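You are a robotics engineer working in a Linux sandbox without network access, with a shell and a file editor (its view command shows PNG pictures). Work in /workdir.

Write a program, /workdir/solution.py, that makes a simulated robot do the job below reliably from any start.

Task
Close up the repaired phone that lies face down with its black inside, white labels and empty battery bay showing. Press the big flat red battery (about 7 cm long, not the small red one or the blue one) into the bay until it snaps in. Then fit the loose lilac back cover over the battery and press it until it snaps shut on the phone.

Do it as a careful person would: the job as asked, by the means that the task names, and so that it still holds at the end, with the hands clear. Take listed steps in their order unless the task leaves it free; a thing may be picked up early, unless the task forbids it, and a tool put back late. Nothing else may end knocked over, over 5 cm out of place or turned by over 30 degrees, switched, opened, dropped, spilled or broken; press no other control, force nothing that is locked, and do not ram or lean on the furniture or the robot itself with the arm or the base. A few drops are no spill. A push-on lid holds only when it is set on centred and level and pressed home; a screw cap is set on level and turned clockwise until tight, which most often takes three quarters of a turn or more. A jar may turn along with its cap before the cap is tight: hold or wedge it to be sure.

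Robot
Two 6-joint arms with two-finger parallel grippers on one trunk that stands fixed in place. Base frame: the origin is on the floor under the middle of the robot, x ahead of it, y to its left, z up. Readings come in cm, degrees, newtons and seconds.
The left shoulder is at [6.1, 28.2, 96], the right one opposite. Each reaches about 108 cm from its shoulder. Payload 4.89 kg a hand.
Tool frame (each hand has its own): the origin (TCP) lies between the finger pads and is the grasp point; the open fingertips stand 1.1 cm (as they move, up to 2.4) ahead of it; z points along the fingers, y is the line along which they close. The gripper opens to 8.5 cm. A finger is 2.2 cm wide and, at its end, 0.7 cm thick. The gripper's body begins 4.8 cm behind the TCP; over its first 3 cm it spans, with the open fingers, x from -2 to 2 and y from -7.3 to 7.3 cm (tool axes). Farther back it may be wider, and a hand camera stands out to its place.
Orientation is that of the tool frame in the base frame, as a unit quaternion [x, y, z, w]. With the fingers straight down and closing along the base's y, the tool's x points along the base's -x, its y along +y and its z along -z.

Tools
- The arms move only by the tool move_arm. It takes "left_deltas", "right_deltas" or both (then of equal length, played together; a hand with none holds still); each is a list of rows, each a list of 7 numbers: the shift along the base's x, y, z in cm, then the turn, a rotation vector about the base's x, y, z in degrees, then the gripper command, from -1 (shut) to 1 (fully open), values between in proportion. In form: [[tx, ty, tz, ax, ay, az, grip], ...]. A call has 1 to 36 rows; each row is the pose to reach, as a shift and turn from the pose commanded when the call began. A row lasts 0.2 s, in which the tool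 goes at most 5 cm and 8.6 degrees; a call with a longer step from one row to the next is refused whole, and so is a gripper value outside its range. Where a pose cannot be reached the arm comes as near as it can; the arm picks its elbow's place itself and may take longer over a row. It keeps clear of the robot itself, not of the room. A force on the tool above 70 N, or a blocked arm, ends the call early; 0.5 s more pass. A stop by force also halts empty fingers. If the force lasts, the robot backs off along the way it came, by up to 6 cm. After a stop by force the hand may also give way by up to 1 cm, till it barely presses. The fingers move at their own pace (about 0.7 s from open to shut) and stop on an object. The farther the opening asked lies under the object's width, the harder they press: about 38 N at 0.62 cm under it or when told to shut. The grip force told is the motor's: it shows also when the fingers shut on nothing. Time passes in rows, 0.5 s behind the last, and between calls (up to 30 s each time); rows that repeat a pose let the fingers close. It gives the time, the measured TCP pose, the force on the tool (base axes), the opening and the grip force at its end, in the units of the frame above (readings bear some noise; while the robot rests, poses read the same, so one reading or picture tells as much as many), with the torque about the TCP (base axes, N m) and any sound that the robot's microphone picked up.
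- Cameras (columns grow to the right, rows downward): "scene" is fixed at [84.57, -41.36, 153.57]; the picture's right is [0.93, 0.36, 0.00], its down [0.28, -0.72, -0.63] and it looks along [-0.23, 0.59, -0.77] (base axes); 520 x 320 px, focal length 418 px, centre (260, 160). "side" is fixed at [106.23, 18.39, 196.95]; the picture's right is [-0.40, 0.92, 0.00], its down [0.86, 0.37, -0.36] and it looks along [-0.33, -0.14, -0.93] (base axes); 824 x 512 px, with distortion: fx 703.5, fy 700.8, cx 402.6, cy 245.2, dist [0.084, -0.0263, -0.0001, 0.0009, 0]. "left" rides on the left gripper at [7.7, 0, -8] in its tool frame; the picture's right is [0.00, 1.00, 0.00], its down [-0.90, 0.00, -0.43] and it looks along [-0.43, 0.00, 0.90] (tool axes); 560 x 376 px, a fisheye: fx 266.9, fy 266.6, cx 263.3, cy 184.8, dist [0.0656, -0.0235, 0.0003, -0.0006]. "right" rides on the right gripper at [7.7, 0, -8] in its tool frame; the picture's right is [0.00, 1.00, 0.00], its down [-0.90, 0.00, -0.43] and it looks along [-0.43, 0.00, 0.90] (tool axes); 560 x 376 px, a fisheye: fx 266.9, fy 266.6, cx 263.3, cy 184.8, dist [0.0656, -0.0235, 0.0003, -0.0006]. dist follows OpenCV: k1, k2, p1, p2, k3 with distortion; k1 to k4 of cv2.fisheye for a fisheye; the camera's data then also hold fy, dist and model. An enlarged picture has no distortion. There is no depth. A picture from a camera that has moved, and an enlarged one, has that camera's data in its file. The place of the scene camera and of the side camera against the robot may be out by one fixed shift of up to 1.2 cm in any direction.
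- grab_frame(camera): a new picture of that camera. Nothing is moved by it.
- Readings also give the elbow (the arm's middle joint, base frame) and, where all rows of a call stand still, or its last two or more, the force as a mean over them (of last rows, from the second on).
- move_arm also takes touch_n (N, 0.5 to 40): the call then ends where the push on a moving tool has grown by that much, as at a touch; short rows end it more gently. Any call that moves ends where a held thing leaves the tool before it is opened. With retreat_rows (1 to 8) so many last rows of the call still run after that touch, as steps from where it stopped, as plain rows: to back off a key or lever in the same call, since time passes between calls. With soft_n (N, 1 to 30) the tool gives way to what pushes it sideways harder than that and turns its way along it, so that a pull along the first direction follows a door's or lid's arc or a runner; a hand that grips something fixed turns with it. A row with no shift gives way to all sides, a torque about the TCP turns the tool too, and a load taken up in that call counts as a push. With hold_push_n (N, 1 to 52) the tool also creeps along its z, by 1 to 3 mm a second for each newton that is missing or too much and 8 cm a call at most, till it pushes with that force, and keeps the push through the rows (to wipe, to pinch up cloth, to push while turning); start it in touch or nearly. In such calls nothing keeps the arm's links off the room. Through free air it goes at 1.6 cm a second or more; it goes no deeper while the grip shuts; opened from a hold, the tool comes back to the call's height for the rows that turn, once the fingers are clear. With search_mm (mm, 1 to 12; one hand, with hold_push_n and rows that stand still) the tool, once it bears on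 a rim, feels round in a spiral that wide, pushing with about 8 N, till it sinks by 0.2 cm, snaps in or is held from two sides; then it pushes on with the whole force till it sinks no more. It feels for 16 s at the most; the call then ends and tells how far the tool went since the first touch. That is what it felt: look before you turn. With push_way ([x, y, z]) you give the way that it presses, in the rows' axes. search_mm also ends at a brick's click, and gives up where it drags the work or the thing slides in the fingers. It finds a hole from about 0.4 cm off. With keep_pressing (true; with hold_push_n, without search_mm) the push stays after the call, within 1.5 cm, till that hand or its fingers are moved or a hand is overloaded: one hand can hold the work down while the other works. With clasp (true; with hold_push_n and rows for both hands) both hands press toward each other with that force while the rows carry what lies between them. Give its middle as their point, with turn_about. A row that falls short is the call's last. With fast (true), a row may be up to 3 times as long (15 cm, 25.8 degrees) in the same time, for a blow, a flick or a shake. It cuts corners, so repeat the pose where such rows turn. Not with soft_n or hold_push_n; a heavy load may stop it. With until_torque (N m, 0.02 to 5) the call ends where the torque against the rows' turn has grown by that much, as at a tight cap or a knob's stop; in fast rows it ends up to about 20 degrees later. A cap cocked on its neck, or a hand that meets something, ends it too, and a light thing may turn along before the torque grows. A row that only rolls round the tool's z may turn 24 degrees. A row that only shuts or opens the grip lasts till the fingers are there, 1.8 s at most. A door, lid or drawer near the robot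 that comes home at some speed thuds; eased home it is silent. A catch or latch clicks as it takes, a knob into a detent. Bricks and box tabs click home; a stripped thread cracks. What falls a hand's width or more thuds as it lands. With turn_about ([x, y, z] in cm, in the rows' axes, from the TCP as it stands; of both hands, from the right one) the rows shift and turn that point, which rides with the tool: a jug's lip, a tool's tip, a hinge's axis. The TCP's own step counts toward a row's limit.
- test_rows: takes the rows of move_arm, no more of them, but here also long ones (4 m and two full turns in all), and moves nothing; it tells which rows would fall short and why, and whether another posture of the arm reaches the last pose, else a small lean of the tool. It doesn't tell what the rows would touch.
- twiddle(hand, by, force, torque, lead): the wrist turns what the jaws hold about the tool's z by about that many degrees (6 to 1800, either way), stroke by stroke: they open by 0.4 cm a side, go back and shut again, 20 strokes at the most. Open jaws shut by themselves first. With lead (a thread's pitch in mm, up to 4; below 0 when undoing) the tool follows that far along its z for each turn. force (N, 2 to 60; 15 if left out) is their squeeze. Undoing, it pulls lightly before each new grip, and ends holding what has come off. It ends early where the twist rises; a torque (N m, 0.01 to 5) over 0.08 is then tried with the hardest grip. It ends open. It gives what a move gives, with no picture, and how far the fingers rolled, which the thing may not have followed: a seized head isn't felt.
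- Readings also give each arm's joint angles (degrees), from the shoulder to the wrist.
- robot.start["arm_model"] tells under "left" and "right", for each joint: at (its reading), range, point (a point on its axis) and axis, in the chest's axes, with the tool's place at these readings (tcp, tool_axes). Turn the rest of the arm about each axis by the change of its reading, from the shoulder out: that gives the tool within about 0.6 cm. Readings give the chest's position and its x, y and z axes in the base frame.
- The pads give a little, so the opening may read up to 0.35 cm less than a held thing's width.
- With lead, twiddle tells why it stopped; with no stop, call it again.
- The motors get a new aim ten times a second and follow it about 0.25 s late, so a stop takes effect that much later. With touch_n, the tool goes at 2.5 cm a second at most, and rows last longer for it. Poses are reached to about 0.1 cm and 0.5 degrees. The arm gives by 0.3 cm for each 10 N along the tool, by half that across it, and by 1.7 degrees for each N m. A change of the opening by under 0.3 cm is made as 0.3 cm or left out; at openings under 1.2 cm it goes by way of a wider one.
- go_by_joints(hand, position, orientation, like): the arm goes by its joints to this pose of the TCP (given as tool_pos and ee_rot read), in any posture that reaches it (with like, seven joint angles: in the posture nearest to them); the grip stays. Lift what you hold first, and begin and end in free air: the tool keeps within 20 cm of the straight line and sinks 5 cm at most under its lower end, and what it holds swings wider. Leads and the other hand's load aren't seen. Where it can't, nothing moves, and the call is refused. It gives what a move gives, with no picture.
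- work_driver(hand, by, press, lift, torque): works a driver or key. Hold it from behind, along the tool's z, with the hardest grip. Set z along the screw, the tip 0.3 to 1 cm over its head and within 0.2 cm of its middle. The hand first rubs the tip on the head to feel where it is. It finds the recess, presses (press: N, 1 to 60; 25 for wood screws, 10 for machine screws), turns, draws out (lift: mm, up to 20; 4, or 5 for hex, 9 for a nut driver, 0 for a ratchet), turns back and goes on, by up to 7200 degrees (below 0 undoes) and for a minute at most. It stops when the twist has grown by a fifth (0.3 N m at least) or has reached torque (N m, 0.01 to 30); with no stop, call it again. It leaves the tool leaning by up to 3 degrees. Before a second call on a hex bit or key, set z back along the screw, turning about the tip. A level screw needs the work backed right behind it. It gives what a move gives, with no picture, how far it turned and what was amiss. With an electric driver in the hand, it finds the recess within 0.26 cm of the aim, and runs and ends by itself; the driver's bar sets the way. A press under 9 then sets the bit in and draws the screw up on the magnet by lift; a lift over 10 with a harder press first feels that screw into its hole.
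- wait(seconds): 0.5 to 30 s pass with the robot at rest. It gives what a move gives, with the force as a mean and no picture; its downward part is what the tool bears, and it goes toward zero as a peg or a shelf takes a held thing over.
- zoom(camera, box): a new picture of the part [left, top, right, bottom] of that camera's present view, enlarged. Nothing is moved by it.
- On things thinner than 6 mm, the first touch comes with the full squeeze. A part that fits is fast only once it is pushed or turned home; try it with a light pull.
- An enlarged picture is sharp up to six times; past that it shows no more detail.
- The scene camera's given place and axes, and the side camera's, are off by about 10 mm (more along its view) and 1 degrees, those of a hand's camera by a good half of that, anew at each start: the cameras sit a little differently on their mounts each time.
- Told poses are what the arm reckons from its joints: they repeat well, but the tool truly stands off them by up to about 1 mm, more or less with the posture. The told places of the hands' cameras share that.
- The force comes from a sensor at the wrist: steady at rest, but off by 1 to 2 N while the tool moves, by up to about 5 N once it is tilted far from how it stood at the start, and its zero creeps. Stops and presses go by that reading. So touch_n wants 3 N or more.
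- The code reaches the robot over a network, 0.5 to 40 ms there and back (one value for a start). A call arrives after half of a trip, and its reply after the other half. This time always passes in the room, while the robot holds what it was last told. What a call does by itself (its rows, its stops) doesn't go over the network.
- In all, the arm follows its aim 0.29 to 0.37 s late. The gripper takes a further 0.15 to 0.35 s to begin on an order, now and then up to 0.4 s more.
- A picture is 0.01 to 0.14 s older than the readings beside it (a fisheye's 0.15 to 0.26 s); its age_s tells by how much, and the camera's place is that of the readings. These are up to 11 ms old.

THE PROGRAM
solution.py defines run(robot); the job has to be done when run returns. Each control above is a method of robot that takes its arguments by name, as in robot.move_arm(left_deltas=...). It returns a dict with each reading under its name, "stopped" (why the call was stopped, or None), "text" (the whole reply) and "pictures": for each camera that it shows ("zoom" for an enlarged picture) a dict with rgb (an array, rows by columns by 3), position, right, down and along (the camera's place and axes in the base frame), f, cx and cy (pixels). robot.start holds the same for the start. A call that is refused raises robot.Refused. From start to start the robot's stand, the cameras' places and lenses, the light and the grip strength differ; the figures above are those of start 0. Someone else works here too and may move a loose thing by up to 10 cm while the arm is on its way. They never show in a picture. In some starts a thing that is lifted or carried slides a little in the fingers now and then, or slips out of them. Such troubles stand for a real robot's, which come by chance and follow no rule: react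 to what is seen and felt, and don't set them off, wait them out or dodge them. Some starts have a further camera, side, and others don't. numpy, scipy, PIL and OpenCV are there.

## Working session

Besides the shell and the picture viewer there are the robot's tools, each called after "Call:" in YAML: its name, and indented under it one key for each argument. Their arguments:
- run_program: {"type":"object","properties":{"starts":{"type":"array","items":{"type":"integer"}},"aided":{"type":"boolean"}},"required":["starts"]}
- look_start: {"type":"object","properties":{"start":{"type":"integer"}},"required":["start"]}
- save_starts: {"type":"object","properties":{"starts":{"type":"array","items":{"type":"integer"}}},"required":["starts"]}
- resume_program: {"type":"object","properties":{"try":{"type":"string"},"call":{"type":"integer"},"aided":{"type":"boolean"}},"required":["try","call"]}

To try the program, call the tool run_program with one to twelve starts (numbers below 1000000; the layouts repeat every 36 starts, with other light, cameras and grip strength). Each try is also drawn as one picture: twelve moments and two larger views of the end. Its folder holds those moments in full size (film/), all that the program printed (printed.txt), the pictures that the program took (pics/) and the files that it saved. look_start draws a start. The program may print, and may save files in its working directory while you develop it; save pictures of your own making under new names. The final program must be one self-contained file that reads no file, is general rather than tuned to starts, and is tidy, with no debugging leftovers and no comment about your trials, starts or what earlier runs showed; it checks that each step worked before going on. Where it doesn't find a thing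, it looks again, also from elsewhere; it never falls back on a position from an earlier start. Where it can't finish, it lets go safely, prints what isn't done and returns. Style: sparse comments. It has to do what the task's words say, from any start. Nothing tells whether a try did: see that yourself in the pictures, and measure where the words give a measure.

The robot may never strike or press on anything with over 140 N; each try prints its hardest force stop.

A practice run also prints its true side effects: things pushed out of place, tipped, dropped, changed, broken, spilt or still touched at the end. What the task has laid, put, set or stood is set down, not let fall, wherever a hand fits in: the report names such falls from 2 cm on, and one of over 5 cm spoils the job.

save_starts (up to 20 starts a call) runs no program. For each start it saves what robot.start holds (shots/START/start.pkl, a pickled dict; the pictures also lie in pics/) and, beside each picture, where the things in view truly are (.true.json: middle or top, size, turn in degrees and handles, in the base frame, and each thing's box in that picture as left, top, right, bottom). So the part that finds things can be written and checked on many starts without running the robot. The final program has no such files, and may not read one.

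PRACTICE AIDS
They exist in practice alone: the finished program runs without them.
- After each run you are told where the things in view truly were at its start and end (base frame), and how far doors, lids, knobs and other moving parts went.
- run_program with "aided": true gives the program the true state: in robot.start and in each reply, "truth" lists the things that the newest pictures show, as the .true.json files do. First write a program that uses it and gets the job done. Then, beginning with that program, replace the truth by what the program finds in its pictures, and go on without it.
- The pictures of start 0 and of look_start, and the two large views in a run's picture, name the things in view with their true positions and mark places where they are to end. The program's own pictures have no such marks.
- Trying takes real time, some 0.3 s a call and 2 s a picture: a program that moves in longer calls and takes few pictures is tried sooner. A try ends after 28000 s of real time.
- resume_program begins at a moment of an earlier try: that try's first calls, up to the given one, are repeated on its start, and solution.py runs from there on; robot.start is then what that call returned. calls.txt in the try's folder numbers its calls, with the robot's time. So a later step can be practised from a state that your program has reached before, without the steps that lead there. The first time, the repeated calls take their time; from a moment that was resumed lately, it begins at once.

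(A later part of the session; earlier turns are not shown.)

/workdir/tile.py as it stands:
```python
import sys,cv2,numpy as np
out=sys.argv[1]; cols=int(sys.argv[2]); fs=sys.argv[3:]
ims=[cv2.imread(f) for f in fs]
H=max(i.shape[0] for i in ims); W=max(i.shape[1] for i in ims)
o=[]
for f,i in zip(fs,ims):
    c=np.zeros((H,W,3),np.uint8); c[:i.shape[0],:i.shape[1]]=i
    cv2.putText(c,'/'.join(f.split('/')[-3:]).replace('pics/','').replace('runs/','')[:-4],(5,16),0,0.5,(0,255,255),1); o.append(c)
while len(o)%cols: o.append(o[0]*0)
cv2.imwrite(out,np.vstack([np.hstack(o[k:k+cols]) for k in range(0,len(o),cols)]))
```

```bash
cd /workdir; cat $(ls -d runs/* | tail -1)/printed.txt | cut -c1-700
```

```text
{'stopped': None, 'text': 'right hand would fall short: row 1 (row 1: joint 3 at its end (1 is at the shoulder); short by 5.0 cm and 0.0 degrees; another posture of the arm reaches the last pose)', 'right hand would fall short': 'row 1 (row 1: joint 3 at its end (1 is at the shoulder); short by 5.0 cm and 0.0 degrees; another posture of the arm reaches the last pose)'}
[0.03, 0, 0] [-0.01 -0.01  0.01] [0.0, 1.0, 0.0, 0.0]
[0.03, 0, 0] [ 0.09 -0.05 -0.01] [0.0, 1.0, 0.0, 0.0]
[-0.03, 0, 0] [0.   0.01 0.02] [0.0, 1.0, 0.0, 0.0]
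[-0.03, 0, 0] [-0.09 -0.03  0.  ] [0.0, 1.0, 0.0, 0.0]
[0, 0.02, 0] [-0.01  0.   -0.01] [0.0, 1.0, 0.0, 0.0]
[0, 0.02, 0] [-0.03  0.07  0.  ] [0.0, 1.0, 0.0, 0.0]
[0, -0.05, 0] [ 0.03 -0.06  0.01] [0.0, 1.0, 0.0, 0.0]
[0, 0, 0.05] [0.   0.01 0.  ] [0.0, 1.0, 0.0, 0.0]
[0, 0, -0.05] [0. 0. 0.] [0.0, 1.0, 0.0, 0.0]
[0.2, 0.2, 0] [0.24 0.21 0.  ] [0.0, 1.0, 0.0, 0.0]
[-0.2, -0.2, 0] [-0.23 -0.24  0.01] [0.0, 1.0, 0.0, 0.0]
[0, 0, 0] [ 0.01  0.02 -0.01] [0.0, 1.0, 0.0, 0.0]
8.5 8.51 [84.03, -23.99, 79.08] [0.2, -0.4, 1.3] stopped in row 27 (right hand): the force on the tool changed by as much as was asked; the commanded pose now lies on the row's line, as far along as the tool got [84.03, -23.99, 79.08] [0.3, -0.3, 0.8] 20.3
7.5 7.52 [83.99, -24.0, 79.47] [-0.1, -0.2, 0.8] stopped in row 24 (right hand): the force on the tool changed by as much as was asked; the commanded pose now lies on the row's line, as far along as the tool got [84.0, -24.0, 79.47] [0.1, -0.1, 0.6] 28.2
7.0 7.05 [83.98, -23.97, 79.62] [0.4, 0.5, 1.1] stopped in row 22 (right hand): the force on the tool changed by as much as was asked; the commanded pose now lies on the row's line, as far along as the tool got [83.99, -23.97, 79.62] [0.4, 0.7, 0.7] 35.8
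6.2 6.23 [84.0, -23.98, 79.83] [-0.5, -0.4, 0.7] stopped in row 19 (right hand): the force on the tool changed by as much as was asked; the commanded pose now lies on the row's line, as far along as the tool got [84.01, -23.98, 79.83] [-0.5, -0.5, 0.1] 42.8
5.5 5.53 [84.02, -23.94, 80.01] [-0.3, -0.2, 0.8] stopped in row 17 (right hand): the force on the tool changed by as much as was asked; the commanded pose now lies on the row's line, as far along as the tool got [84.02, -23.94, 80.01] [-0.4, -0.3, 0.6] 49.4
4.7 4.71 [83.95, -24.04, 80.15] [-0.1, 0.3, 0.7] stopped in row 16 (right hand): the force on the tool changed by as much as was asked; the commanded pose now lies on the row's line, as far along as the tool got [83.95, -24.06, 80.15] [0.1, 0.1, 0.4] 55.7
3 3.04 [84.0, -23.94, 80.36] [0.3, -0.2, 0.9] stopped in row 15 (right hand): the force on the tool changed by as much as was asked; the commanded pose now lies on the row's line, as far along as the tool got [84.01, -23.94, 80.36] [0.2, 0.0, 0.7] 61.8
0 0.0 [83.95, -24.01, 80.41] [-1.0, -0.5, 0.7] stopped in row 14 (right hand): the force on the tool changed by as much as was asked; the commanded pose now lies on the row's line, as far along as the tool got [83.95, -24.0, 80.41] [-0.9, -0.5, 0.5] 67.7
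t: 67.7
left_tool_pos: [59.17, 28.8, 104.76]
left_ee_rot: [0.0, 1.0, 0.0, 0.001]
left_contact_force: [0.1, 0.0, 0.4]
left_moment: [0.0, 0.02, 0.01]
left_width: 8.51
left_gripper_force: 0.0
left_joint angles: [-0.2, 6.8, 0.0, 96.9, 103.8, 90.0, -0.2]
left_elbow: [11.01, 41.31, 138.2]
right_tool_pos: [83.95, -24.01, 80.41]
right_ee_rot: [0.0, 1.0, 0.0, 0.0]
right_contact_force: [-1.0, -0.5, 0.7]
right_moment: [0.06, -0.17, 0.0]
right_width: 0.0
right_gripper_force: 27.6
right_joint angles: [3.4, 52.4, 0.0, 63.7, 116.2, 90.0, 3.4]
right_elbow: [39.61, -39.3, 121.9]
right joints allow a turn about the tool's z of: [170.0, -170.0]
chest position: [0.01, 0.01, 95.99]
chest axes: [[1.0, 0.0, 0.0], [0.0, 1.0, 0.0], [0.0, 0.0, 1.0]]
stopped in row 14 (right hand): the force on the tool changed by as much as was asked; the commanded pose now lies on the row's line, as far along as the tool got
['stopped', 'text', 't', 'left_tool_pos', 'left_ee_rot', 'left_contact_force', 'left_moment', 'left_width', 'left_gripper_force', 'left_joint angles', 'left_elbow', 'right_tool_pos', 'right_ee_rot', 'right_contact_force', 'right_moment', 'right_width', 'right_gripper_force', 'right_joint angles', 'right_elbow', "right joints allow a turn about the tool's z of", 'chest position', 'chest axes', 'stopped in row 14 (right hand)', 'truth', 'pictures']
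[83.95, -24.0, 80.41] [-1.0, -0.6, 3.1] [0.0, 1.0, 0.0, 0.0]
[83.95, -24.0, 80.4] [-1.8, -0.8, 4.9] [0.0, 1.0, 0.0, 0.0]
[83.95, -24.0, 80.4] [-2.3, -0.8, 6.8] [0.0, 1.0, 0.0, 0.0]
[83.95, -24.0, 80.4] [-3.0, -1.0, 8.7] [0.0, 1.0, 0.0, 0.0]
[83.95, -24.0, 80.4] [-3.5, -1.0, 10.5] [0.0, 1.0, 0.0, 0.0]
```

```bash
cd /workdir; cat > lib0.py <<'E'
import numpy as np, cv2, pickle
from scipy.spatial.transform import Rotation as Rot
UP = np.array([0., 0., 1.])

def project(cam, P):
    d = np.atleast_2d(P) - cam["position"]
    x, y, z = d @ cam["right"], d @ cam["down"], d @ cam["along"]
    a, b = x / z, y / z
    k = cam.get("dist")
    if cam.get("model") == "fisheye":
        r = np.hypot(x, y) + 1e-12
        t = np.arctan2(r, z)
        td = t * (1 + k[0]*t**2 + k[1]*t**4 + k[2]*t**6 + k[3]*t**8)
        a, b = td * x / r, td * y / r
    elif k is not None:
        r2 = a*a + b*b
        g = 1 + k[0]*r2 + k[1]*r2**2 + k[4]*r2**3
        a, b = a*g + 2*k[2]*a*b + k[3]*(r2+2*a*a), b*g + k[2]*(r2+2*b*b) + 2*k[3]*a*b
    return np.c_[cam["cx"] + cam["f"]*a, cam["cy"] + cam.get("fy", cam["f"])*b]

def tool_rot(heading, lean=0.0, roll=0.0):
    "camera towards heading (deg); fingers lean towards the camera's side"
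    return Rot.from_euler("ZYX", [heading, -lean, 180 + roll], degrees=True)

def tip(w):
    return np.sqrt(5.715**2 - (w/2 - 0.55)**2) - 3.275

class Arm:
    def __init__(s, robot, name):
        s.r, s.n = robot, name
        s.last = robot.start
        s.grip = 1
        s.p, s.R = s.pos, s.rot
    @property
    def pos(s): return np.array(s.last[s.n + "_tool_pos"], float)
    @property
    def rot(s): return Rot.from_quat(s.last[s.n + "_ee_rot"])
    @property
    def force(s): return np.array(s.last[s.n + "_contact_force"], float)
    @property
    def width(s): return s.last[s.n + "_width"]
    def go(s, p=None, R=None, w=None, step=4.0, hold=1, **kw):
        if w is not None: s.grip = float(np.clip(w/4.25 - 1, -1, 1))
        p = s.p if p is None else np.array(p, float)
        R = s.R if R is None else R
        d = p - s.p
        a = (R * s.R.inv()).as_rotvec(degrees=True)
        n = int(max(1, np.ceil(np.linalg.norm(d)/step), np.ceil(np.linalg.norm(a)/8)))
        rows = [[*(d*k/n), *(a*k/n), s.grip] for k in list(range(1, n+1)) + [n]*hold]
        s.last = s.r.move_arm(**{s.n + "_deltas": [[float(v) for v in r] for r in rows]}, **kw)
        if s.last["stopped"]:
            s.p = s.p + d * ((s.pos - s.p) @ d) / max(d @ d, 1e-9); s.R = R
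        else:
            s.p, s.R = p, R
        return s.last

LOG = []
def keep(tag, r, **kw):
    LOG.append(dict(tag=tag, **{k: v for k, v in r.items() if k != "text"}, **kw))
def dump():
    pickle.dump(LOG, open("log.pkl", "wb"))

def zoom_on(robot, name, c, half, tag="", raw=True):
    r = robot.grab_frame(camera=name); cam = r["pictures"][name]
    if raw: keep(tag + ":raw", r, arm=name)
    P = np.array([[c[0]+a*half[0], c[1]+b*half[1], c[2]] for a in (-1, 1) for b in (-1, 1)])
    uv = project(cam, P)
    box = [int(v) for v in (*np.maximum(uv.min(0), 0), *np.minimum(uv.max(0), [560, 376]))]
    keep(tag, robot.zoom(camera=name, box=box), arm=name, box=box)
E
cat lib0.py - > solution.py <<'E'

def run(robot):
    keep("start", robot.start)
    L, R = Arm(robot, "left"), Arm(robot, "right")
    def views(A, c, half, tag, vs):
        for head, lean, roll, h in vs:
            Q = tool_rot(head, lean, roll)
            p = np.array(c) - Q.apply([0, 0, h]) - Q.apply([1, 0, 0]) * (8 - h) * .47
            A.go(p, Q, hold=3)
            print(tag, head, lean, np.round(A.pos - p, 2), A.last["stopped"])
            zoom_on(robot, A.n, c, half, tag)
    views(R, [84, -12, 78.3], [3.2, 4.3], "battery", [(180, 0, 0, 7), (135, 0, 0, 7), (90, 0, 0, 6), (90, 22, 0, 6), (90, 22, 0, 12), (180, -20, 0, 6), (225, 0, 0, 6), (270, 0, 0, 6), (270, -20, 0, 6)])
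    R.go([65, -28, 95], tool_rot(180))
    views(L, [84, 22, 78.3], [3.7, 7.2], "cover", [(180, 0, 0, 8), (270, 0, 0, 8), (270, 22, 0, 8), (180, -20, 0, 8), (90, 0, 0, 8)])
    L.go([82, 12, 88], tool_rot(180))
    views(L, [84, 5, 79.0], [3.7, 7.2], "phone", [(180, 0, 0, 7), (225, 0, 0, 7), (270, 0, 0, 7), (270, 22, 0, 7), (270, 22, 0, 12), (180, -20, 0, 7), (135, 0, 0, 7), (90, 0, 0, 7), (90, -20, 0, 7)])
    dump()
E
```

```text
(no output)
```

Call:
run_program:
  starts: [0]
  aided: true

```text
start 0: the program ran to its end; ended at 66 s after 71 calls; force stops 0; side effects: none; picture: runs/005_start0/film.png
truly, at the start (base frame, cm): rear housing middle [84.0, 5.0, 79.1], turned -90.0 degrees; phone battery middle [84.0, -12.0, 78.2], turned -90.0 degrees; back cover middle [84.0, 22.0, 78.2], turned -90.0 degrees; keypad phone middle [84.0, 5.0, 78.4], turned -90.0 degrees
truly, at the end (base frame, cm): rear housing middle [84.0, 5.0, 79.1], turned -90.0 degrees; keypad phone middle [84.0, 5.0, 78.4], turned -90.0 degrees; housing screw middle [86.2, 10.8, 78.8], turned -90.0 degrees; housing screw middle [81.9, 10.8, 78.8], turned -90.0 degrees; back cover middle [84.0, 22.0, 78.2], turned -90.0 degrees; iron cord middle [100.2, -0.2, 78.6]; phone battery middle [84.0, -12.0, 78.2], turned -90.0 degrees; SIM adapter middle [108.2, 2.3, 78.1], turned 4.0 degrees; station heat knob middle [109.9, 1.4, 80.7], turned to -120.0 degrees (shut -120.0, open 120.0); plastic card middle [111.6, 5.6, 78.0], turned -178.0 degrees; charging socket middle [111.6, 12.5, 78.1], turned -150.0 degrees; sticker film middle [112.8, 10.3, 78.1], turned -166.0 degrees; station power switch middle [113.5, 3.0, 81.3], turned to -10.0 degrees (shut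 -10.0, open 10.0); SIM adapter middle [114.6, 14.6, 78.0], turned -147.0 degrees; soldering station middle [113.8, -0.7, 80.5], turned -148.0 degrees; carrier tape middle [116.2, 9.7, 78.5], turned -147.0 degrees
truly, parts that move: station heat knob turns from -120 (shut) to 120 (open) degrees: -120 at the start, -120 to -120 on the way, -120 at the end; station power switch turns from -10 (shut) to 10 (open) degrees: -10 at the start, -10 to -10 on the way, -10 at the end
battery 180 0 [-0.02  0.06  0.  ] None
battery 135 0 [0.04 0.04 0.01] None
battery 90 0 [ 0.   -0.01  0.  ] None
battery 90 22 [ 0.01 -0.01 -0.02] None
battery 90 22 [-0.02  0.05 -0.02] None
battery 180 -20 [-0.05  0.04  0.02] None
battery 225 0 [-0.02  0.04  0.02] None
battery 270 0 [ 0.06  0.04 -0.01] None
battery 270 -20 [ 0.03 -0.    0.02] None
cover 180 0 [ 0.01 -0.01 -0.01] None
cover 270 0 [0.03 0.   0.02] None
cover 270 22 [-0.01  0.02 -0.02] None
cover 180 -20 [-0.01  0.   -0.02] None
cover 90 0 [0.02 0.01 0.04] None
phone 180 0 [-0.04 -0.02 -0.03] None
phone 225 0 [-0.    0.02  0.  ] None
phone 270 0 [0.04 0.   0.  ] None
phone 270 22 [ 0.04 -0.04  0.01] None
phone 270 22 [0.02 0.04 0.01] None
phone 180 -20 [-0.01  0.01 -0.03] None
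phone 135 0 [-0.04 -0.01 -0.02] None
phone 90 0 [-0.01  0.02  0.01] None
phone 90 -20 [0.02 0.02 0.02] None
```

```bash
cd /workdir; ls runs/005_start0; P=runs/005_start0/pics; python3 tile.py m1.png 6 $P/*zoom.png; python3 -c "
import cv2; i=cv2.imread('m1.png'); cv2.imwrite('m1.png',cv2.resize(i,None,fx=.55,fy=.55,interpolation=cv2.INTER_AREA))"
```

```text
calls.txt
film
film.png
log.pkl
pics
printed.txt
solution.py
```

View /workdir/m1.png

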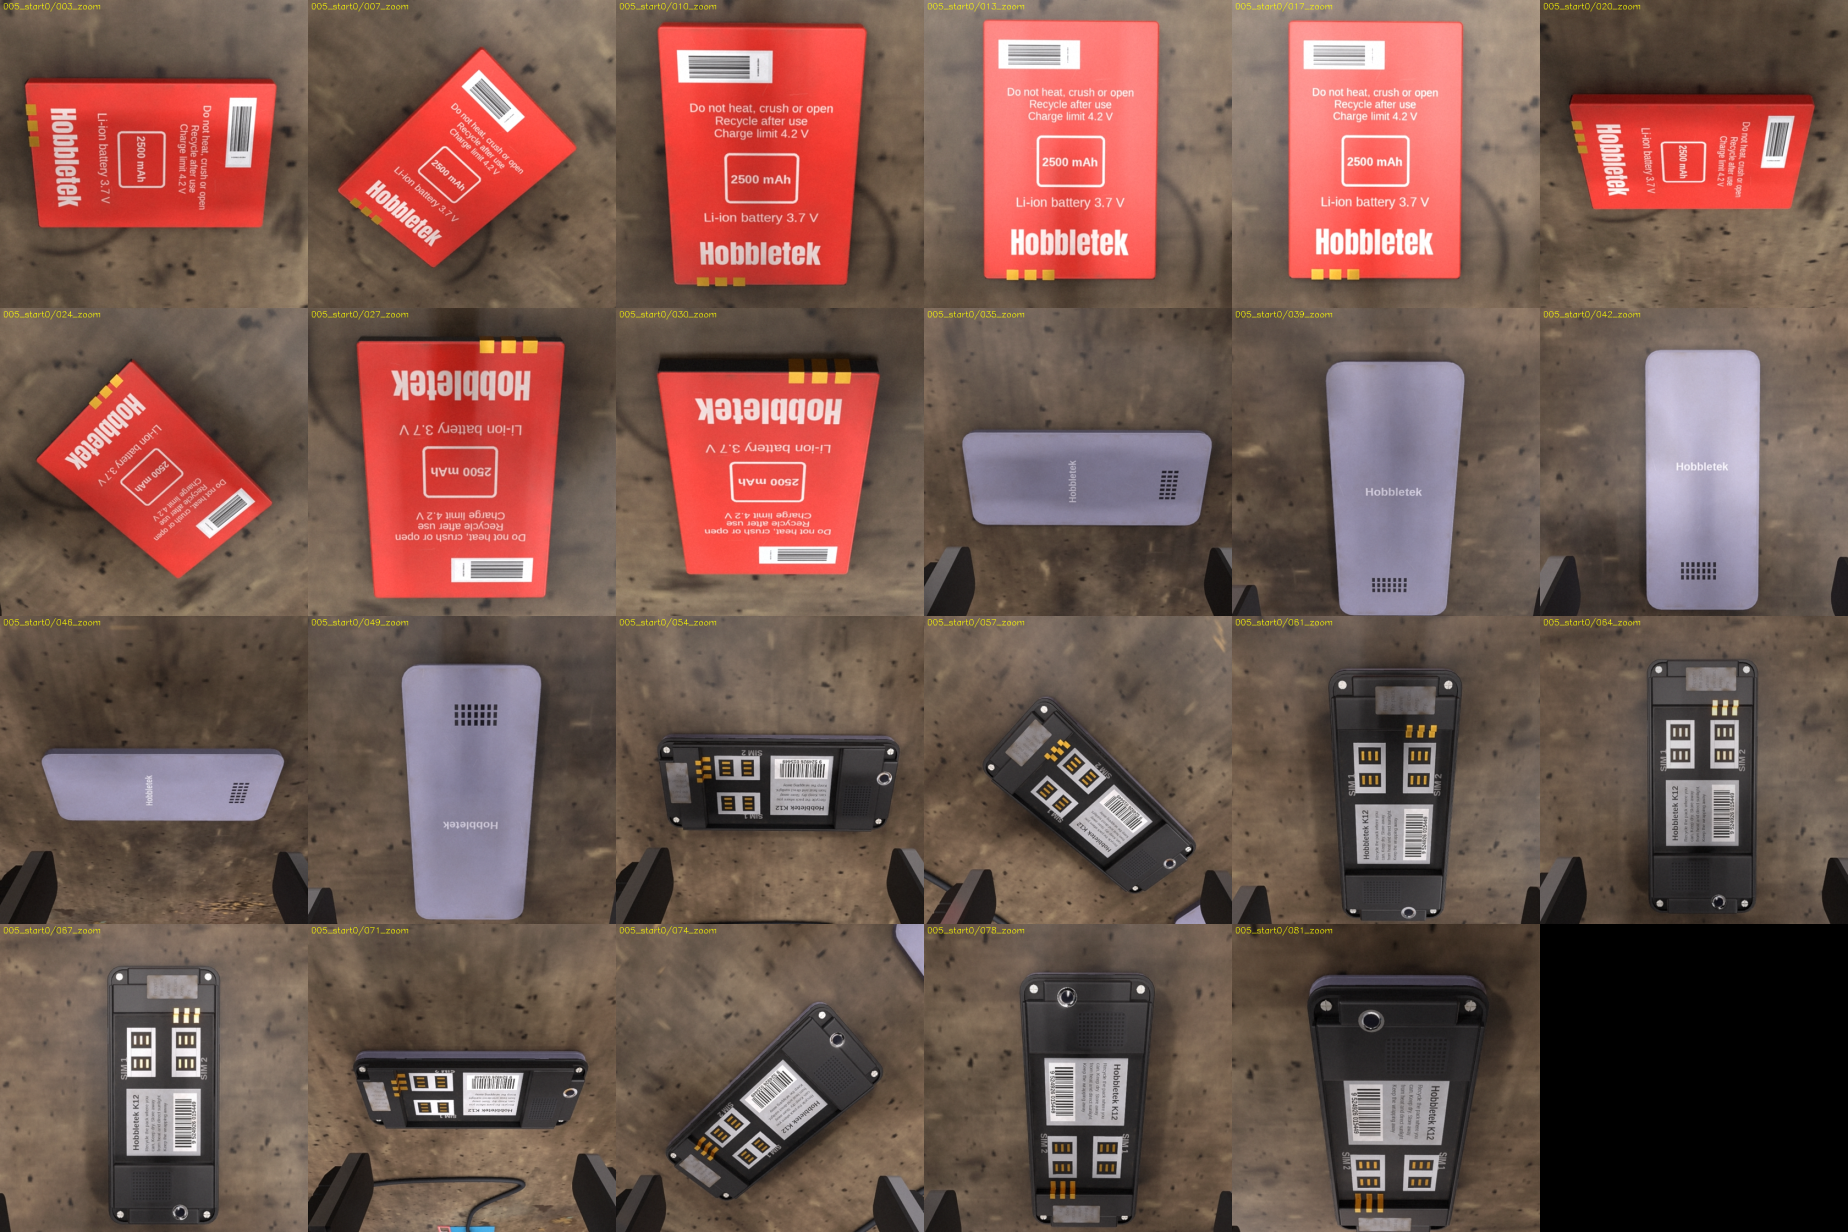

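```bash
cd /workdir; cat > ba.py <<'E'
import pickle,sys,time,numpy as np,cv2
from scipy.optimize import least_squares
from lib0 import *
def axes(c): return np.array([c["right"],c["down"],c["along"]]).T
def corrected(c,h,e=None):
    A=Rot.from_matrix(axes(c)).as_matrix(); p=c["position"]+A@h[:3]; B=A@Rot.from_rotvec(h[3:],degrees=True).as_matrix()
    if e is not None: p=p+e[:3]; B=Rot.from_rotvec(e[3:],degrees=True).as_matrix()@B
    return dict(c,position=p,right=B[:,0],down=B[:,1],along=B[:,2])
def grid(c,half,res,z):
    xs=np.arange(-half[0],half[0],res)+c[0]; ys=np.arange(-half[1],half[1],res)+c[1]
    X,Y=np.meshgrid(xs,ys,indexing='ij')
    return np.stack([X,Y,np.full_like(X,z)],-1)
def ortho(cam,G):
    uv=project(cam,G.reshape(-1,3)).reshape(*G.shape[:2],2).astype(np.float32)
    uv-=PIX
    im=cv2.remap(cam["rgb"],uv[...,0],uv[...,1],cv2.INTER_CUBIC)
    H,W=cam["rgb"].shape[:2]
    ok=(uv[...,0]>2)&(uv[...,0]<W-3)&(uv[...,1]>2)&(uv[...,1]<H-3)
    return im,ok,uv
PIX=0.5
if __name__=="__main__":
    PIX=float(sys.argv[1])
    LOG=pickle.load(open('runs/005_start0/log.pkl','rb'))
    for arm,c,tags in (("right",[84,-12],("battery",)),("left",[84,5],("phone",)),("left",[84,22],("cover",))):
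        cams=[l["pictures"][arm] for l in LOG if l["tag"].endswith(":raw") and l["tag"].split(":")[0] in tags]
        h=np.zeros(6); z=78.0; res=0.06
        for it in range(3):
            G=grid(c,[13,13],res,z); O=[]
            for cam in cams:
                cc=corrected(cam,h); im,ok,uv=ortho(cc,G)
                ok&=uv[...,1]<235
                for o,hh in (([84,-12],[3.6,4.8]),([84,5],[4.5,8]),([84,22],[3.8,7.5])):
                    ok&=~((abs(G[...,0]-o[0])<hh[0])&(abs(G[...,1]-o[1])<hh[1]))
                ok&=G[...,0]>73.5
                g=cv2.cvtColor(im,cv2.COLOR_RGB2GRAY).astype(np.float32)
                g=cv2.GaussianBlur(g,(0,0),1)/(cv2.GaussianBlur(g,(0,0),8)+5)
                O.append((np.clip(128+(g-1)*400,0,255).astype(np.uint8),cv2.erode(ok.astype(np.uint8),np.ones((15,15))),cc))
            M=[]
            for i in range(len(O)):
                for j in range(i+1,len(O)):
                    m=O[i][1]&O[j][1]
                    p=cv2.goodFeaturesToTrack(O[i][0],80,0.03,12,mask=m,blockSize=7)
                    if p is None: continue
                    q,st,er=cv2.calcOpticalFlowPyrLK(O[i][0],O[j][0],p,None,winSize=(21,21),maxLevel=3 if it==0 else 1)
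                    b,s2,_=cv2.calcOpticalFlowPyrLK(O[j][0],O[i][0],q,None,winSize=(21,21),maxLevel=3 if it==0 else 1)
                    k=(st[:,0]>0)&(s2[:,0]>0)&(np.linalg.norm(b-p,axis=2)[:,0]<0.3)
                    def ray(n,p):
                        P=G[0,0]+np.c_[p[:,0,1]*res,p[:,0,0]*res,0*p[:,0,0]]
                        return (P-O[n][2]["position"])@axes(O[n][2])
                    if k.sum()>5: M.append((i,j,ray(i,p[k]),ray(j,q[k])))
            def hit(cc,r,z):
                d=r@axes(cc).T
                return cc["position"][:2]+d[:,:2]*((z-cc["position"][2])/d[:,2:])
            def f(x):
                cc=[corrected(cam,x[:6]) for cam in cams]
                return np.concatenate([(hit(cc[i],a,x[6])-hit(cc[j],b,x[6])).ravel()/0.02 for i,j,a,b in M]+[x[:6]/0.6])
            s=least_squares(f,np.r_[h,z],loss="soft_l1" if it==0 else "cauchy")
            h,z=s.x[:6],s.x[6]
            print(arm,it,len(s.fun)//2,np.round(s.x,3),"med res cm",np.median(abs(s.fun))*0.02)
        pickle.dump((h,z),open(f'he_{tags[0]}.pkl','wb'))
E
python3 ba.py 0.5; python3 ba.py 0 | grep ' 2 '; python3 ba.py 0.5 >/dev/null
```

```text
right 0 996 [-5.1000e-02  2.4200e-01  1.1000e-02  4.2200e-01  8.0500e-01 -4.0000e-02
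  7.7999e+01] med res cm 0.02083257273199557
right 1 2162 [-4.9000e-02  2.3200e-01  8.0000e-03  3.8200e-01  8.0200e-01 -2.8600e-01
  7.7989e+01] med res cm 0.018946893572117318
right 2 2156 [-4.9000e-02  2.3100e-01  7.0000e-03  3.8000e-01  8.0300e-01 -2.8700e-01
  7.7989e+01] med res cm 0.019088276491366685
left 0 708 [-0.266 -0.345 -1.109  0.827 -0.212 -0.132 78.038] med res cm 0.017971495734403264
left 1 2435 [-0.265 -0.377 -1.069  0.758 -0.206 -0.14  78.018] med res cm 0.019272471856993434
left 2 2437 [-0.267 -0.375 -1.067  0.762 -0.2   -0.141 78.019] med res cm 0.01911295518510059
left 0 252 [-1.9900e-01 -3.5300e-01  2.3700e-01  7.8900e-01 -3.4000e-01  6.1000e-02
  7.8044e+01] med res cm 0.016139405619512104
left 1 645 [-7.7000e-02 -2.2400e-01  6.0780e+00  8.3700e-01 -5.4700e-01  3.8200e-01
  7.8116e+01] med res cm 0.01675604545278908
left 2 343 [ 5.4000e-02  2.5000e-02  1.5957e+01  1.8230e+00 -1.8360e+00  3.0810e+00
  7.8302e+01] med res cm 0.01478636759787122
right 2 2151 [-4.6000e-02  2.3900e-01 -2.0000e-03  2.9000e-01  9.0000e-01 -3.0500e-01
left 2 2441 [-0.262 -0.366 -1.079  0.676 -0.106 -0.149 78.019] med res cm 0.018875214306675492
left 2 3 [-0.   -0.   -0.   -0.   -0.   -0.   78.25] med res cm 9.105507863237643e-17
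```

```bash
cd /workdir; python3 - <<'E'
s=open('ba.py').read()
s=s.replace('''return cc["position"][:2]+d[:,:2]*((z-cc["position"][2])/d[:,2:])''','''return cc["position"]+d*((z-cc["position"][2])/d[:,2:])
            def tr(ci,cj,a,b,z):
                d=(hit(ci,a,z)-cj["position"])@axes(cj)
                return (d/np.linalg.norm(d,axis=1)[:,None]-b/np.linalg.norm(b,axis=1)[:,None]).ravel()*267/0.25''')
s=s.replace('''(hit(cc[i],a,x[6])-hit(cc[j],b,x[6])).ravel()/0.02 for''','''tr(cc[i],cc[j],a,b,x[6]) for''')
s=s.replace('''        pickle.dump((h,z)''','''        def g(x):
            cc=[corrected(cam,x[:6],x[7+6*k:13+6*k]) for k,cam in enumerate(cams)]
            return np.concatenate([tr(cc[i],cc[j],a,b,x[6]) for i,j,a,b in M]+[x[:6]/0.6,x[7:]/0.03])
        s=least_squares(g,np.r_[h,z,np.zeros(6*len(cams))],loss="soft_l1")
        print("free views",s.x[:7],np.median(abs(s.fun))*.25); print(s.x[7:].reshape(-1,6))
        pickle.dump((h,z)''').replace("np.median(abs(s.fun))*0.02","np.median(abs(s.fun))*0.25").replace("med res cm","px")
s=s.replace("def axes","np.set_printoptions(precision=3,suppress=True,linewidth=200)\ndef axes",1)
open('ba.py','w').write(s)
E
python3 ba.py 0.5
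```

```text
right 0 1492 [-0.055  0.234  0.022  0.395  0.819 -0.139 77.986] px 0.1784077636717568
right 1 3216 [-0.053  0.226  0.038  0.372  0.817 -0.261 77.977] px 0.18353835167631458
right 2 3235 [-0.054  0.224  0.032  0.366  0.821 -0.301 77.976] px 0.18372248957870674
free views [-0.035  0.275  0.019  0.51   0.74  -0.116 78.007] 0.06459128116384316
[[-0.006  0.004 -0.003 -0.006  0.008  0.014]
 [-0.007  0.003  0.025 -0.05   0.019  0.011]
 [-0.009  0.022  0.038 -0.084  0.006  0.019]
 [ 0.004  0.003 -0.001 -0.009  0.002 -0.029]
 [ 0.014 -0.038 -0.002  0.004 -0.008 -0.034]
 [ 0.012 -0.004 -0.001 -0.025 -0.026  0.057]
 [ 0.008 -0.025 -0.013 -0.001  0.006  0.011]
 [-0.01   0.003 -0.    -0.031  0.009 -0.025]
 [-0.005  0.018 -0.039 -0.054  0.046 -0.018]]
left 0 1060 [-0.266 -0.337 -1.127  0.848 -0.21  -0.157 78.047] px 0.1566566481649313
left 1 3670 [-0.273 -0.369 -1.098  0.778 -0.185 -0.243 78.026] px 0.17310363173218707
left 2 3631 [-0.272 -0.369 -1.09   0.778 -0.188 -0.232 78.027] px 0.17152906548295588
free views [-0.251 -0.401 -1.098  0.71  -0.273 -0.206 78.023] 0.06359884600511426
[[ 0.009  0.008 -0.008 -0.016 -0.012 -0.007]
 [ 0.025 -0.016 -0.008 -0.03   0.119 -0.003]
 [-0.016  0.019  0.015 -0.054  0.086 -0.027]
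 [-0.004  0.007  0.024 -0.03  -0.004 -0.027]
 [-0.05  -0.017 -0.006 -0.017 -0.029 -0.04 ]
 [ 0.018 -0.02  -0.038 -0.013 -0.     0.025]
 [-0.013 -0.035  0.009 -0.023 -0.028  0.012]
 [ 0.001  0.011 -0.009 -0.106 -0.005  0.021]
 [ 0.013  0.065  0.015 -0.212  0.039  0.031]]
left 0 376 [ -0.542  -0.8   -17.2     0.672  -0.151  -0.096  77.773] px 0.0925907581784281
left 1 411 [ -0.531  -0.877 -20.114   0.633  -0.229   0.046  77.752] px 0.11462497860061298
left 2 334 [ -0.605  -0.839 -22.015   0.733  -0.165  -0.067  77.753] px 0.11519612368751031
free views [-0.344 -0.399  0.017  0.719  0.057 -0.443 77.988] 0.09821605945375067
[[-0.008  0.011  0.003  0.024  0.003 -0.037]
 [-0.007 -0.008 -0.019 -0.012  0.049 -0.012]
 [ 0.018  0.006  0.021  0.014 -0.019  0.016]
 [ 0.008  0.007 -0.032 -0.021  0.011  0.005]
 [-0.01  -0.018  0.023 -0.012  0.011  0.023]]
```

```bash
cd /workdir; python3 - <<'E'
s=open('ba.py').read()
s=s.replace("pickle.dump((h,z),open(f'he_{tags[0]}.pkl','wb'))","pickle.dump(s.x,open(f'he_{tags[0]}.pkl','wb'))")
s=s.replace("h=np.zeros(6); z=78.0; res=0.06","h=np.zeros(6) if tags[0]!='cover' else pickle.load(open('he_phone.pkl','rb'))[:6]; z=78.0; res=0.06")
open('ba.py','w').write(s)
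E
python3 ba.py 0.5 | tail -9
cat > geo.py <<'E'
import ba,pickle,numpy as np,cv2
from ba import *
LOG=pickle.load(open('runs/005_start0/log.pkl','rb'))
def cams(tag):
    x=pickle.load(open(f'he_{tag}.pkl','rb'))
    return [corrected(l["pictures"]["zoom"],x[:6],x[7+6*k:13+6*k]) for k,l in enumerate([l for l in LOG if l["tag"]==tag])],x[6]
if __name__=="__main__":
    C,zt=cams("phone"); out=[]
    for z in (0.9,1.4):
        G=grid([84,5],[3.2,7],0.01,zt+z)
        ims=np.array([ortho(c,G)[0] for c in C]).astype(float)
        m=np.median(ims,0); m=(255*(m/255)**0.55).astype(np.uint8)[...,::-1].copy()
        for k in range(-7,8): cv2.line(m,(700+100*k,0),(700+100*k,14),(0,255,255),1)
        for k in range(-3,4): cv2.line(m,(0,320+100*k),(14,320+100*k),(0,255,255),1)
        out.append(m)
    cv2.imwrite('m1.png',np.vstack(out))
E
python3 geo.py
```

```text
left 0 892 [ -0.658  -0.865 -22.614   0.75   -0.11   -0.44   77.72 ] px 0.10735813926239557
left 1 279 [ -0.644  -0.821 -22.408   0.768  -0.125  -0.214  77.748] px 0.12228433715929614
left 2 279 [ -0.61   -0.818 -21.748   0.758  -0.156  -0.135  77.75 ] px 0.10984852320410657
free views [-0.328 -0.373  0.004  0.778  0.011 -0.389 78.005] 0.09565564721427622
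[[-0.006  0.011  0.009  0.011  0.009 -0.01 ]
 [-0.008 -0.008 -0.019 -0.007  0.035 -0.012]
 [ 0.02   0.004  0.009  0.006 -0.013  0.007]
 [ 0.006  0.006 -0.021 -0.011  0.008  0.   ]
 [-0.009 -0.014  0.021 -0.017  0.011  0.02 ]]
```

View /workdir/m1.png

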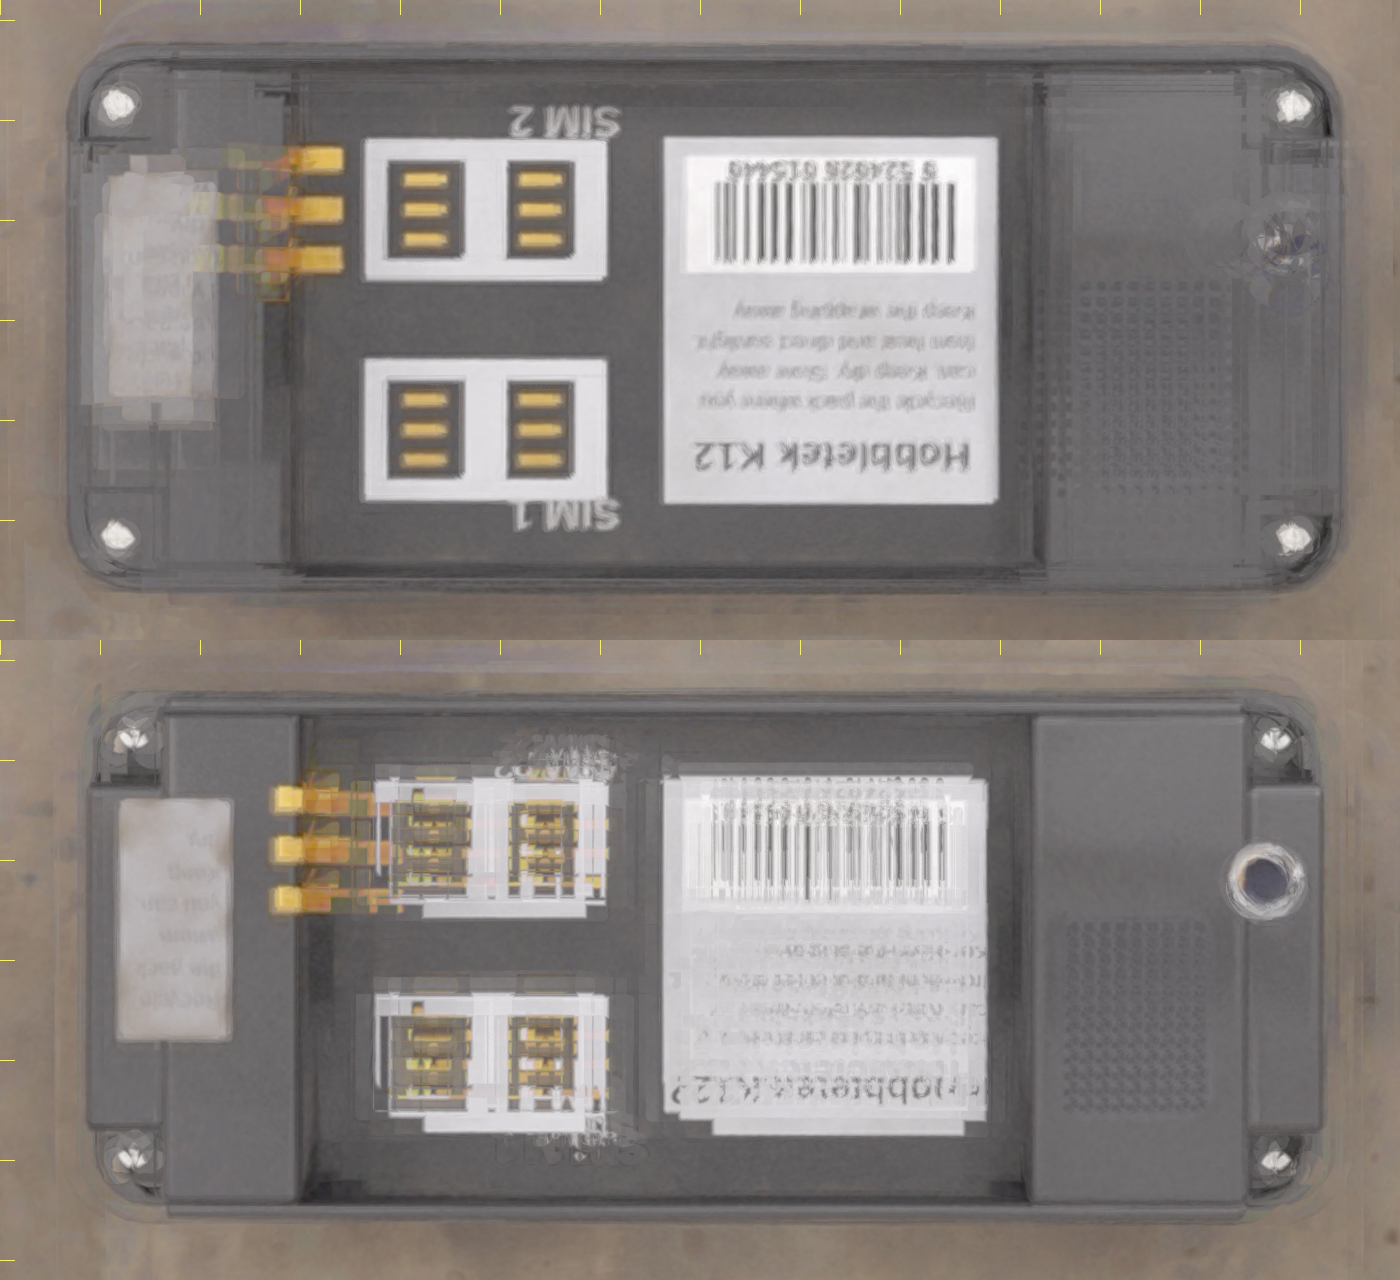

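```bash
cd /workdir; cat lib0.py - > solution.py <<'E'

def run(robot):
    keep("start", robot.start)
    L = Arm(robot, "left")
    def shot(tag):
        keep(tag + ":raw", robot.grab_frame(camera="left"), arm="left", cmd=L.p.copy())
    Q = tool_rot(270, 15)
    L.go([84, 18, 90], Q, hold=3); shot("a")
    for y in (18, 15, 12, 9, 6):
        L.go([84, y, 83], Q, hold=3); shot("a")
    shot("a")
    for d in ([.03,0,0],[.03,0,0],[.03,0,0],[-.03,0,0],[-.03,0,0],[-.03,0,0],[0,.04,0],[0,.04,0],[0,0,-.5],[0,0,.5]):
        L.go(L.p + d, hold=2); shot("a")
    for y in (12, 18):
        L.go([84, y, 83], Q, hold=3); shot("a")
    L.go([84, 12, 94], Q, hold=3); shot("a")
    L.go([78, 12, 86], Q, hold=3); shot("a")
    L.go([89, 14, 86], Q, hold=3); shot("a")
    L.go([84, 10, 86], tool_rot(180), hold=3); shot("a")
    L.go([84, 10, 86], tool_rot(225, -10), hold=3); shot("a")
    dump()
E
```

```text
(no output)
```

Call:
run_program:
  starts: [0]

```text
start 0: the program ran to its end; ended at 39 s after 47 calls; force stops 0; side effects: none; picture: runs/006_start0/film.png
truly, at the start (base frame, cm): rear housing middle [84.0, 5.0, 79.1], turned -90.0 degrees; phone battery middle [84.0, -12.0, 78.2], turned -90.0 degrees; back cover middle [84.0, 22.0, 78.2], turned -90.0 degrees; keypad phone middle [84.0, 5.0, 78.4], turned -90.0 degrees
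truly, at the end (base frame, cm): rear housing middle [84.0, 5.0, 79.1], turned -90.0 degrees; keypad phone middle [84.0, 5.0, 78.4], turned -90.0 degrees; housing screw middle [81.8, -0.9, 78.8], turned -90.0 degrees; back cover middle [84.0, 22.0, 78.2], turned -90.0 degrees; iron cord middle [100.2, -0.2, 78.6]; phone battery middle [84.0, -12.0, 78.2], turned -90.0 degrees; SIM adapter middle [108.2, 2.3, 78.1], turned 4.0 degrees; station heat knob middle [109.9, 1.4, 80.7], turned to -120.0 degrees (shut -120.0, open 120.0); plastic card middle [111.6, 5.6, 78.0], turned -178.0 degrees; sticker film middle [112.8, 10.3, 78.1], turned -166.0 degrees; station power switch middle [113.5, 3.0, 81.3], turned to -10.0 degrees (shut -10.0, open 10.0); SIM adapter middle [114.6, 14.6, 78.0], turned -147.0 degrees; soldering station middle [113.8, -0.7, 80.5], turned -148.0 degrees; connector strip middle [116.9, 11.1, 78.1], turned -165.0 degrees; lid middle [120.1, 4.4, 80.5], turned -90.0 degrees; plastic tub middle [120.1, 4.4, 79.4], turned -90.0 degrees
truly, parts that move: station heat knob turns from -120 (shut) to 120 (open) degrees: -120 at the start, -120 to -120 on the way, -120 at the end; station power switch turns from -10 (shut) to 10 (open) degrees: -10 at the start, -10 to -10 on the way, -10 at the end
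```

```bash
cd /workdir; cat > ba2.py <<'E'
from ba import *
import ba
def matches(cams,h,z,c,half,excl,res=0.06,pairs=None,n=60):
    G=grid(c,half,res,z); O=[]
    for cam in cams:
        cc=corrected(cam,h); im,ok,uv=ortho(cc,G)
        ok&=uv[...,1]<235
        for o,hh in excl: ok&=~((abs(G[...,0]-o[0])<hh[0])&(abs(G[...,1]-o[1])<hh[1]))
        ok&=G[...,0]>73.5
        ok&=np.linalg.norm(G[...,:2]-cc["position"][:2],axis=2)<1.3*(cc["position"][2]-z)
        g=cv2.cvtColor(im,cv2.COLOR_RGB2GRAY).astype(np.float32)
        g=cv2.GaussianBlur(g,(0,0),1)/(cv2.GaussianBlur(g,(0,0),8)+5)
        O.append((np.clip(128+(g-1)*400,0,255).astype(np.uint8),cv2.erode(ok.astype(np.uint8),np.ones((15,15))),cc))
    M=[]
    for i in range(len(O)):
        for j in range(i+1,len(O)):
            m=O[i][1]&O[j][1]
            p=cv2.goodFeaturesToTrack(O[i][0],n,0.03,12,mask=m,blockSize=7)
            if p is None: continue
            q,st,er=cv2.calcOpticalFlowPyrLK(O[i][0],O[j][0],p,None,winSize=(21,21),maxLevel=1)
            b,s2,_=cv2.calcOpticalFlowPyrLK(O[j][0],O[i][0],q,None,winSize=(21,21),maxLevel=1)
            k=(st[:,0]>0)&(s2[:,0]>0)&(np.linalg.norm(b-p,axis=2)[:,0]<0.3)&(np.linalg.norm(q-p,axis=2)[:,0]<5)
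            def ray(n,p):
                P=G[0,0]+np.c_[p[:,0,1]*res,p[:,0,0]*res,0*p[:,0,0]]
                return (P-O[n][2]["position"])@axes(O[n][2])
            if k.sum()>5: M.append((i,j,ray(i,p[k]),ray(j,q[k])))
    return M
def hit(cc,r,z):
    d=r@axes(cc).T
    return cc["position"]+d*((z-cc["position"][2])/d[:,2:])
def tr(ci,cj,a,b,z):
    d=(hit(ci,a,z)-cj["position"])@axes(cj)
    return (d/np.linalg.norm(d,axis=1)[:,None]-b/np.linalg.norm(b,axis=1)[:,None]).ravel()*267/0.25
EX=(([84,-12],[3.6,4.8]),([84,5],[4.5,8]),([84,22],[3.8,7.5]))
if __name__=="__main__":
    LOG=[l for l in pickle.load(open('runs/006_start0/log.pkl','rb')) if l["tag"].endswith(":raw")]
    cams=[l["pictures"]["left"] for l in LOG]
    h=pickle.load(open('he_phone.pkl','rb'))[:6]; z=78
    M=matches(cams,h,z,[86,8],[14,22],EX,n=40)
    def g(x):
        cc=[corrected(cam,x[:6],x[7+6*k:13+6*k]) for k,cam in enumerate(cams)]
        return np.concatenate([tr(cc[i],cc[j],a,b,x[6]) for i,j,a,b in M]+[x[:6]/0.6,x[7:]/0.03])
    s=least_squares(g,np.r_[h,z,np.zeros(6*len(cams))],loss="soft_l1",max_nfev=8)
    print(s.x[:7],np.median(abs(s.fun))*.25)
    for k,l in enumerate(LOG):
        e=s.x[7+6*k:13+6*k]; p=np.array(l["left_tool_pos"])
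        et=e[:3]+np.cross(np.radians(e[3:]),p-cams[k]["position"])
        print(l["cmd"],p-l["cmd"],"err@tcp",et,e[3:])
E
time python3 ba2.py
```

```text
[-0.316 -0.399 -1.147  0.832 -0.055 -0.293 78.026] 0.039583162742548195Traceback (most recent call last):
  File "/workdir/ba2.py", line 46, in <module>
    e=s.x[7+6*k:13+6*k]; p=np.array(l["left_tool_pos"])
                                    ~^^^^^^^^^^^^^^^^^
KeyError: 'left_tool_pos'

real	0m38.398s
user	0m42.676s
sys	0m2.406s
```

```bash
cd /workdir; sed -i 's|p=np.array(l\["left_tool_pos"\])|p=cams[k]["position"]+axes(cams[k])@np.array([0,7.7*.9018+8*.432,7.7*.432+8*.9018-0.0])*[1,1,1] if 0 else cams[k]["position"]+axes(cams[k])@np.array([0,7.7*.9018-8*.432,7.7*.432+8*.9018])|' ba2.py; time python3 ba2.py; python3 -c "
import pickle
L=pickle.load(open('runs/006_start0/log.pkl','rb')); print(L[1].keys())"
```

```text
[-0.316 -0.399 -1.147  0.832 -0.055 -0.293 78.026] 0.039583162742548195
[84. 18. 90.] [-0.112  0.064  0.02 ] err@tcp [-0.012 -0.003  0.004] [-0.01  -0.024  0.022]
[84. 18. 83.] [-0.057  0.086  0.011] err@tcp [-0.025 -0.019  0.021] [-0.011 -0.01   0.014]
[84. 15. 83.] [-0.047  0.035  0.   ] err@tcp [ 0.01  -0.     0.012] [-0.005 -0.015  0.024]
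[84. 12. 83.] [-0.089  0.062  0.04 ] err@tcp [-0.007 -0.025 -0.002] [-0.005 -0.008 -0.004]
[84.  9. 83.] [-0.018  0.063  0.029] err@tcp [-0.007 -0.012 -0.016] [-0.008 -0.015 -0.005]
[84.  6. 83.] [-0.059  0.099  0.047] err@tcp [ 0.002 -0.012 -0.018] [-0.001  0.004 -0.008]
[84.  6. 83.] [-0.059  0.099  0.047] err@tcp [ 0.002 -0.016 -0.013] [ 0.031  0.004 -0.002]
[84.03  6.   83.  ] [-0.089  0.099  0.047] err@tcp [ 0.009 -0.    -0.01 ] [ 0.016  0.015 -0.004]
[84.06  6.   83.  ] [-0.119  0.099  0.047] err@tcp [ 0.008  0.    -0.014] [-0.003  0.006 -0.005]
[84.09  6.   83.  ] [-0.018  0.043  0.019] err@tcp [ 0.003 -0.005  0.017] [-0.002 -0.008 -0.003]
[84.06  6.   83.  ] [0.012 0.043 0.019] err@tcp [ 0.005 -0.003  0.017] [-0.007 -0.01  -0.006]
[84.03  6.   83.  ] [-0.076  0.081  0.048] err@tcp [-0.007  0.018 -0.002] [ 0.015  0.018 -0.008]
[84.  6. 83.] [-0.046  0.081  0.048] err@tcp [-0.005  0.013 -0.009] [ 0.012  0.027 -0.008]
[84.    6.04 83.  ] [-0.046  0.041  0.048] err@tcp [-0.008  0.012 -0.008] [ 0.021  0.017 -0.006]
[84.    6.08 83.  ] [-0.046  0.001  0.048] err@tcp [-0.008  0.015 -0.007] [ 0.005  0.012 -0.008]
[84.    6.08 82.5 ] [-0.062 -0.     0.048] err@tcp [ 0.003  0.016 -0.017] [ 0.004 -0.009 -0.002]
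[84.    6.08 83.  ] [-0.076  0.019  0.056] err@tcp [ 0.025 -0.005  0.004] [0.024 0.002 0.01 ]
[84. 12. 83.] [-0.066  0.04  -0.012] err@tcp [0.026 0.049 0.022] [-0.027  0.009  0.031]
[84. 18. 83.] [-0.089  0.012  0.04 ] err@tcp [-0.013  0.03   0.013] [-0.004 -0.009  0.   ]
[84. 12. 94.] [-0.022  0.062 -0.   ] err@tcp [-0.012 -0.033  0.007] [ 0.059  0.005 -0.002]
[78. 12. 86.] [-0.047  0.06   0.068] err@tcp [ 0.015  0.001 -0.014] [-0.038  0.03  -0.024]
[89. 14. 86.] [-0.08   0.074  0.04 ] err@tcp [-0.007  0.002  0.021] [-0.006  0.003  0.025]
[84. 10. 86.] [-0.061  0.058  0.03 ] err@tcp [ 0.    -0.028  0.027] [-0.183 -0.011 -0.032]
[84. 10. 86.] [-0.016  0.056  0.061] err@tcp [-0.005 -0.009 -0.031] [-0.054  0.071  0.004]
dict_keys(['tag', 'stopped', 'taken', 'pictures', 'arm', 'cmd'])
real	0m31.202s
user	0m36.018s
sys	0m1.890s
```

```bash
cd /workdir; cat > ba3.py <<'E'
from ba2 import *
LOG=pickle.load(open('runs/005_start0/log.pkl','rb'))
for arm,c,tag,h,sg in (("left",[84,5],"phone",[-0.316,-0.399,-1.147,0.832,-0.055,-0.293],0.002),("left",[84,22],"cover",[-0.316,-0.399,-1.147,0.832,-0.055,-0.293],0.002),("right",[84,-12],"battery",[-0.035,0.275,0.019,0.51,0.74,-0.116],0.1)):
    cams=[l["pictures"][arm] for l in LOG if l["tag"]==tag+":raw"]; h=np.array(h)
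    M=matches(cams,h,78.02,c,[13,14],EX,n=80)
    def g(x):
        cc=[corrected(cam,x[:6],x[7+6*k:13+6*k]) for k,cam in enumerate(cams)]
        return np.concatenate([tr(cc[i],cc[j],a,b,x[6]) for i,j,a,b in M]+[(x[:6]-h)/sg,x[7:]/np.tile([.03,.03,.03,.1,.1,.1],len(cams))])
    s=least_squares(g,np.r_[h,78.02,np.zeros(6*len(cams))],loss="soft_l1",max_nfev=15)
    print(tag,len(M),s.x[:7],np.median(abs(s.fun))*.25)
    pickle.dump(s.x,open(f'he_{tag}.pkl','wb'))
E
python3 ba3.py; cat > geo2.py <<'E'
from geo import *
out=[]
for tag,c,z in (("battery",[84,-12],0.47),("cover",[84,22],0.48)):
    C,zt=cams(tag)
    G=grid(c,[3.2,7],0.01,zt+z)
    ims=np.array([ortho(c,G)[0] for c in C]).astype(float)
    m=np.median(ims,0); m=m.astype(np.uint8)[...,::-1].copy()
    for k in range(-7,8): cv2.line(m,(700+100*k,0),(700+100*k,14),(0,255,255),1)
    for k in range(-3,4): cv2.line(m,(0,320+100*k),(14,320+100*k),(0,255,255),1)
    out.append(m)
cv2.imwrite('m1.png',np.vstack(out))
E
python3 geo2.py
```

```text
phone 36 [-0.315 -0.393 -1.147  0.82  -0.058 -0.294 78.015] 0.06104110637220456
cover 10 [-0.315 -0.399 -1.147  0.831 -0.06  -0.293 78.006] 0.06609059021933322
battery 36 [-0.038  0.279  0.018  0.503  0.746 -0.123 78.016] 0.0697571820078642
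```

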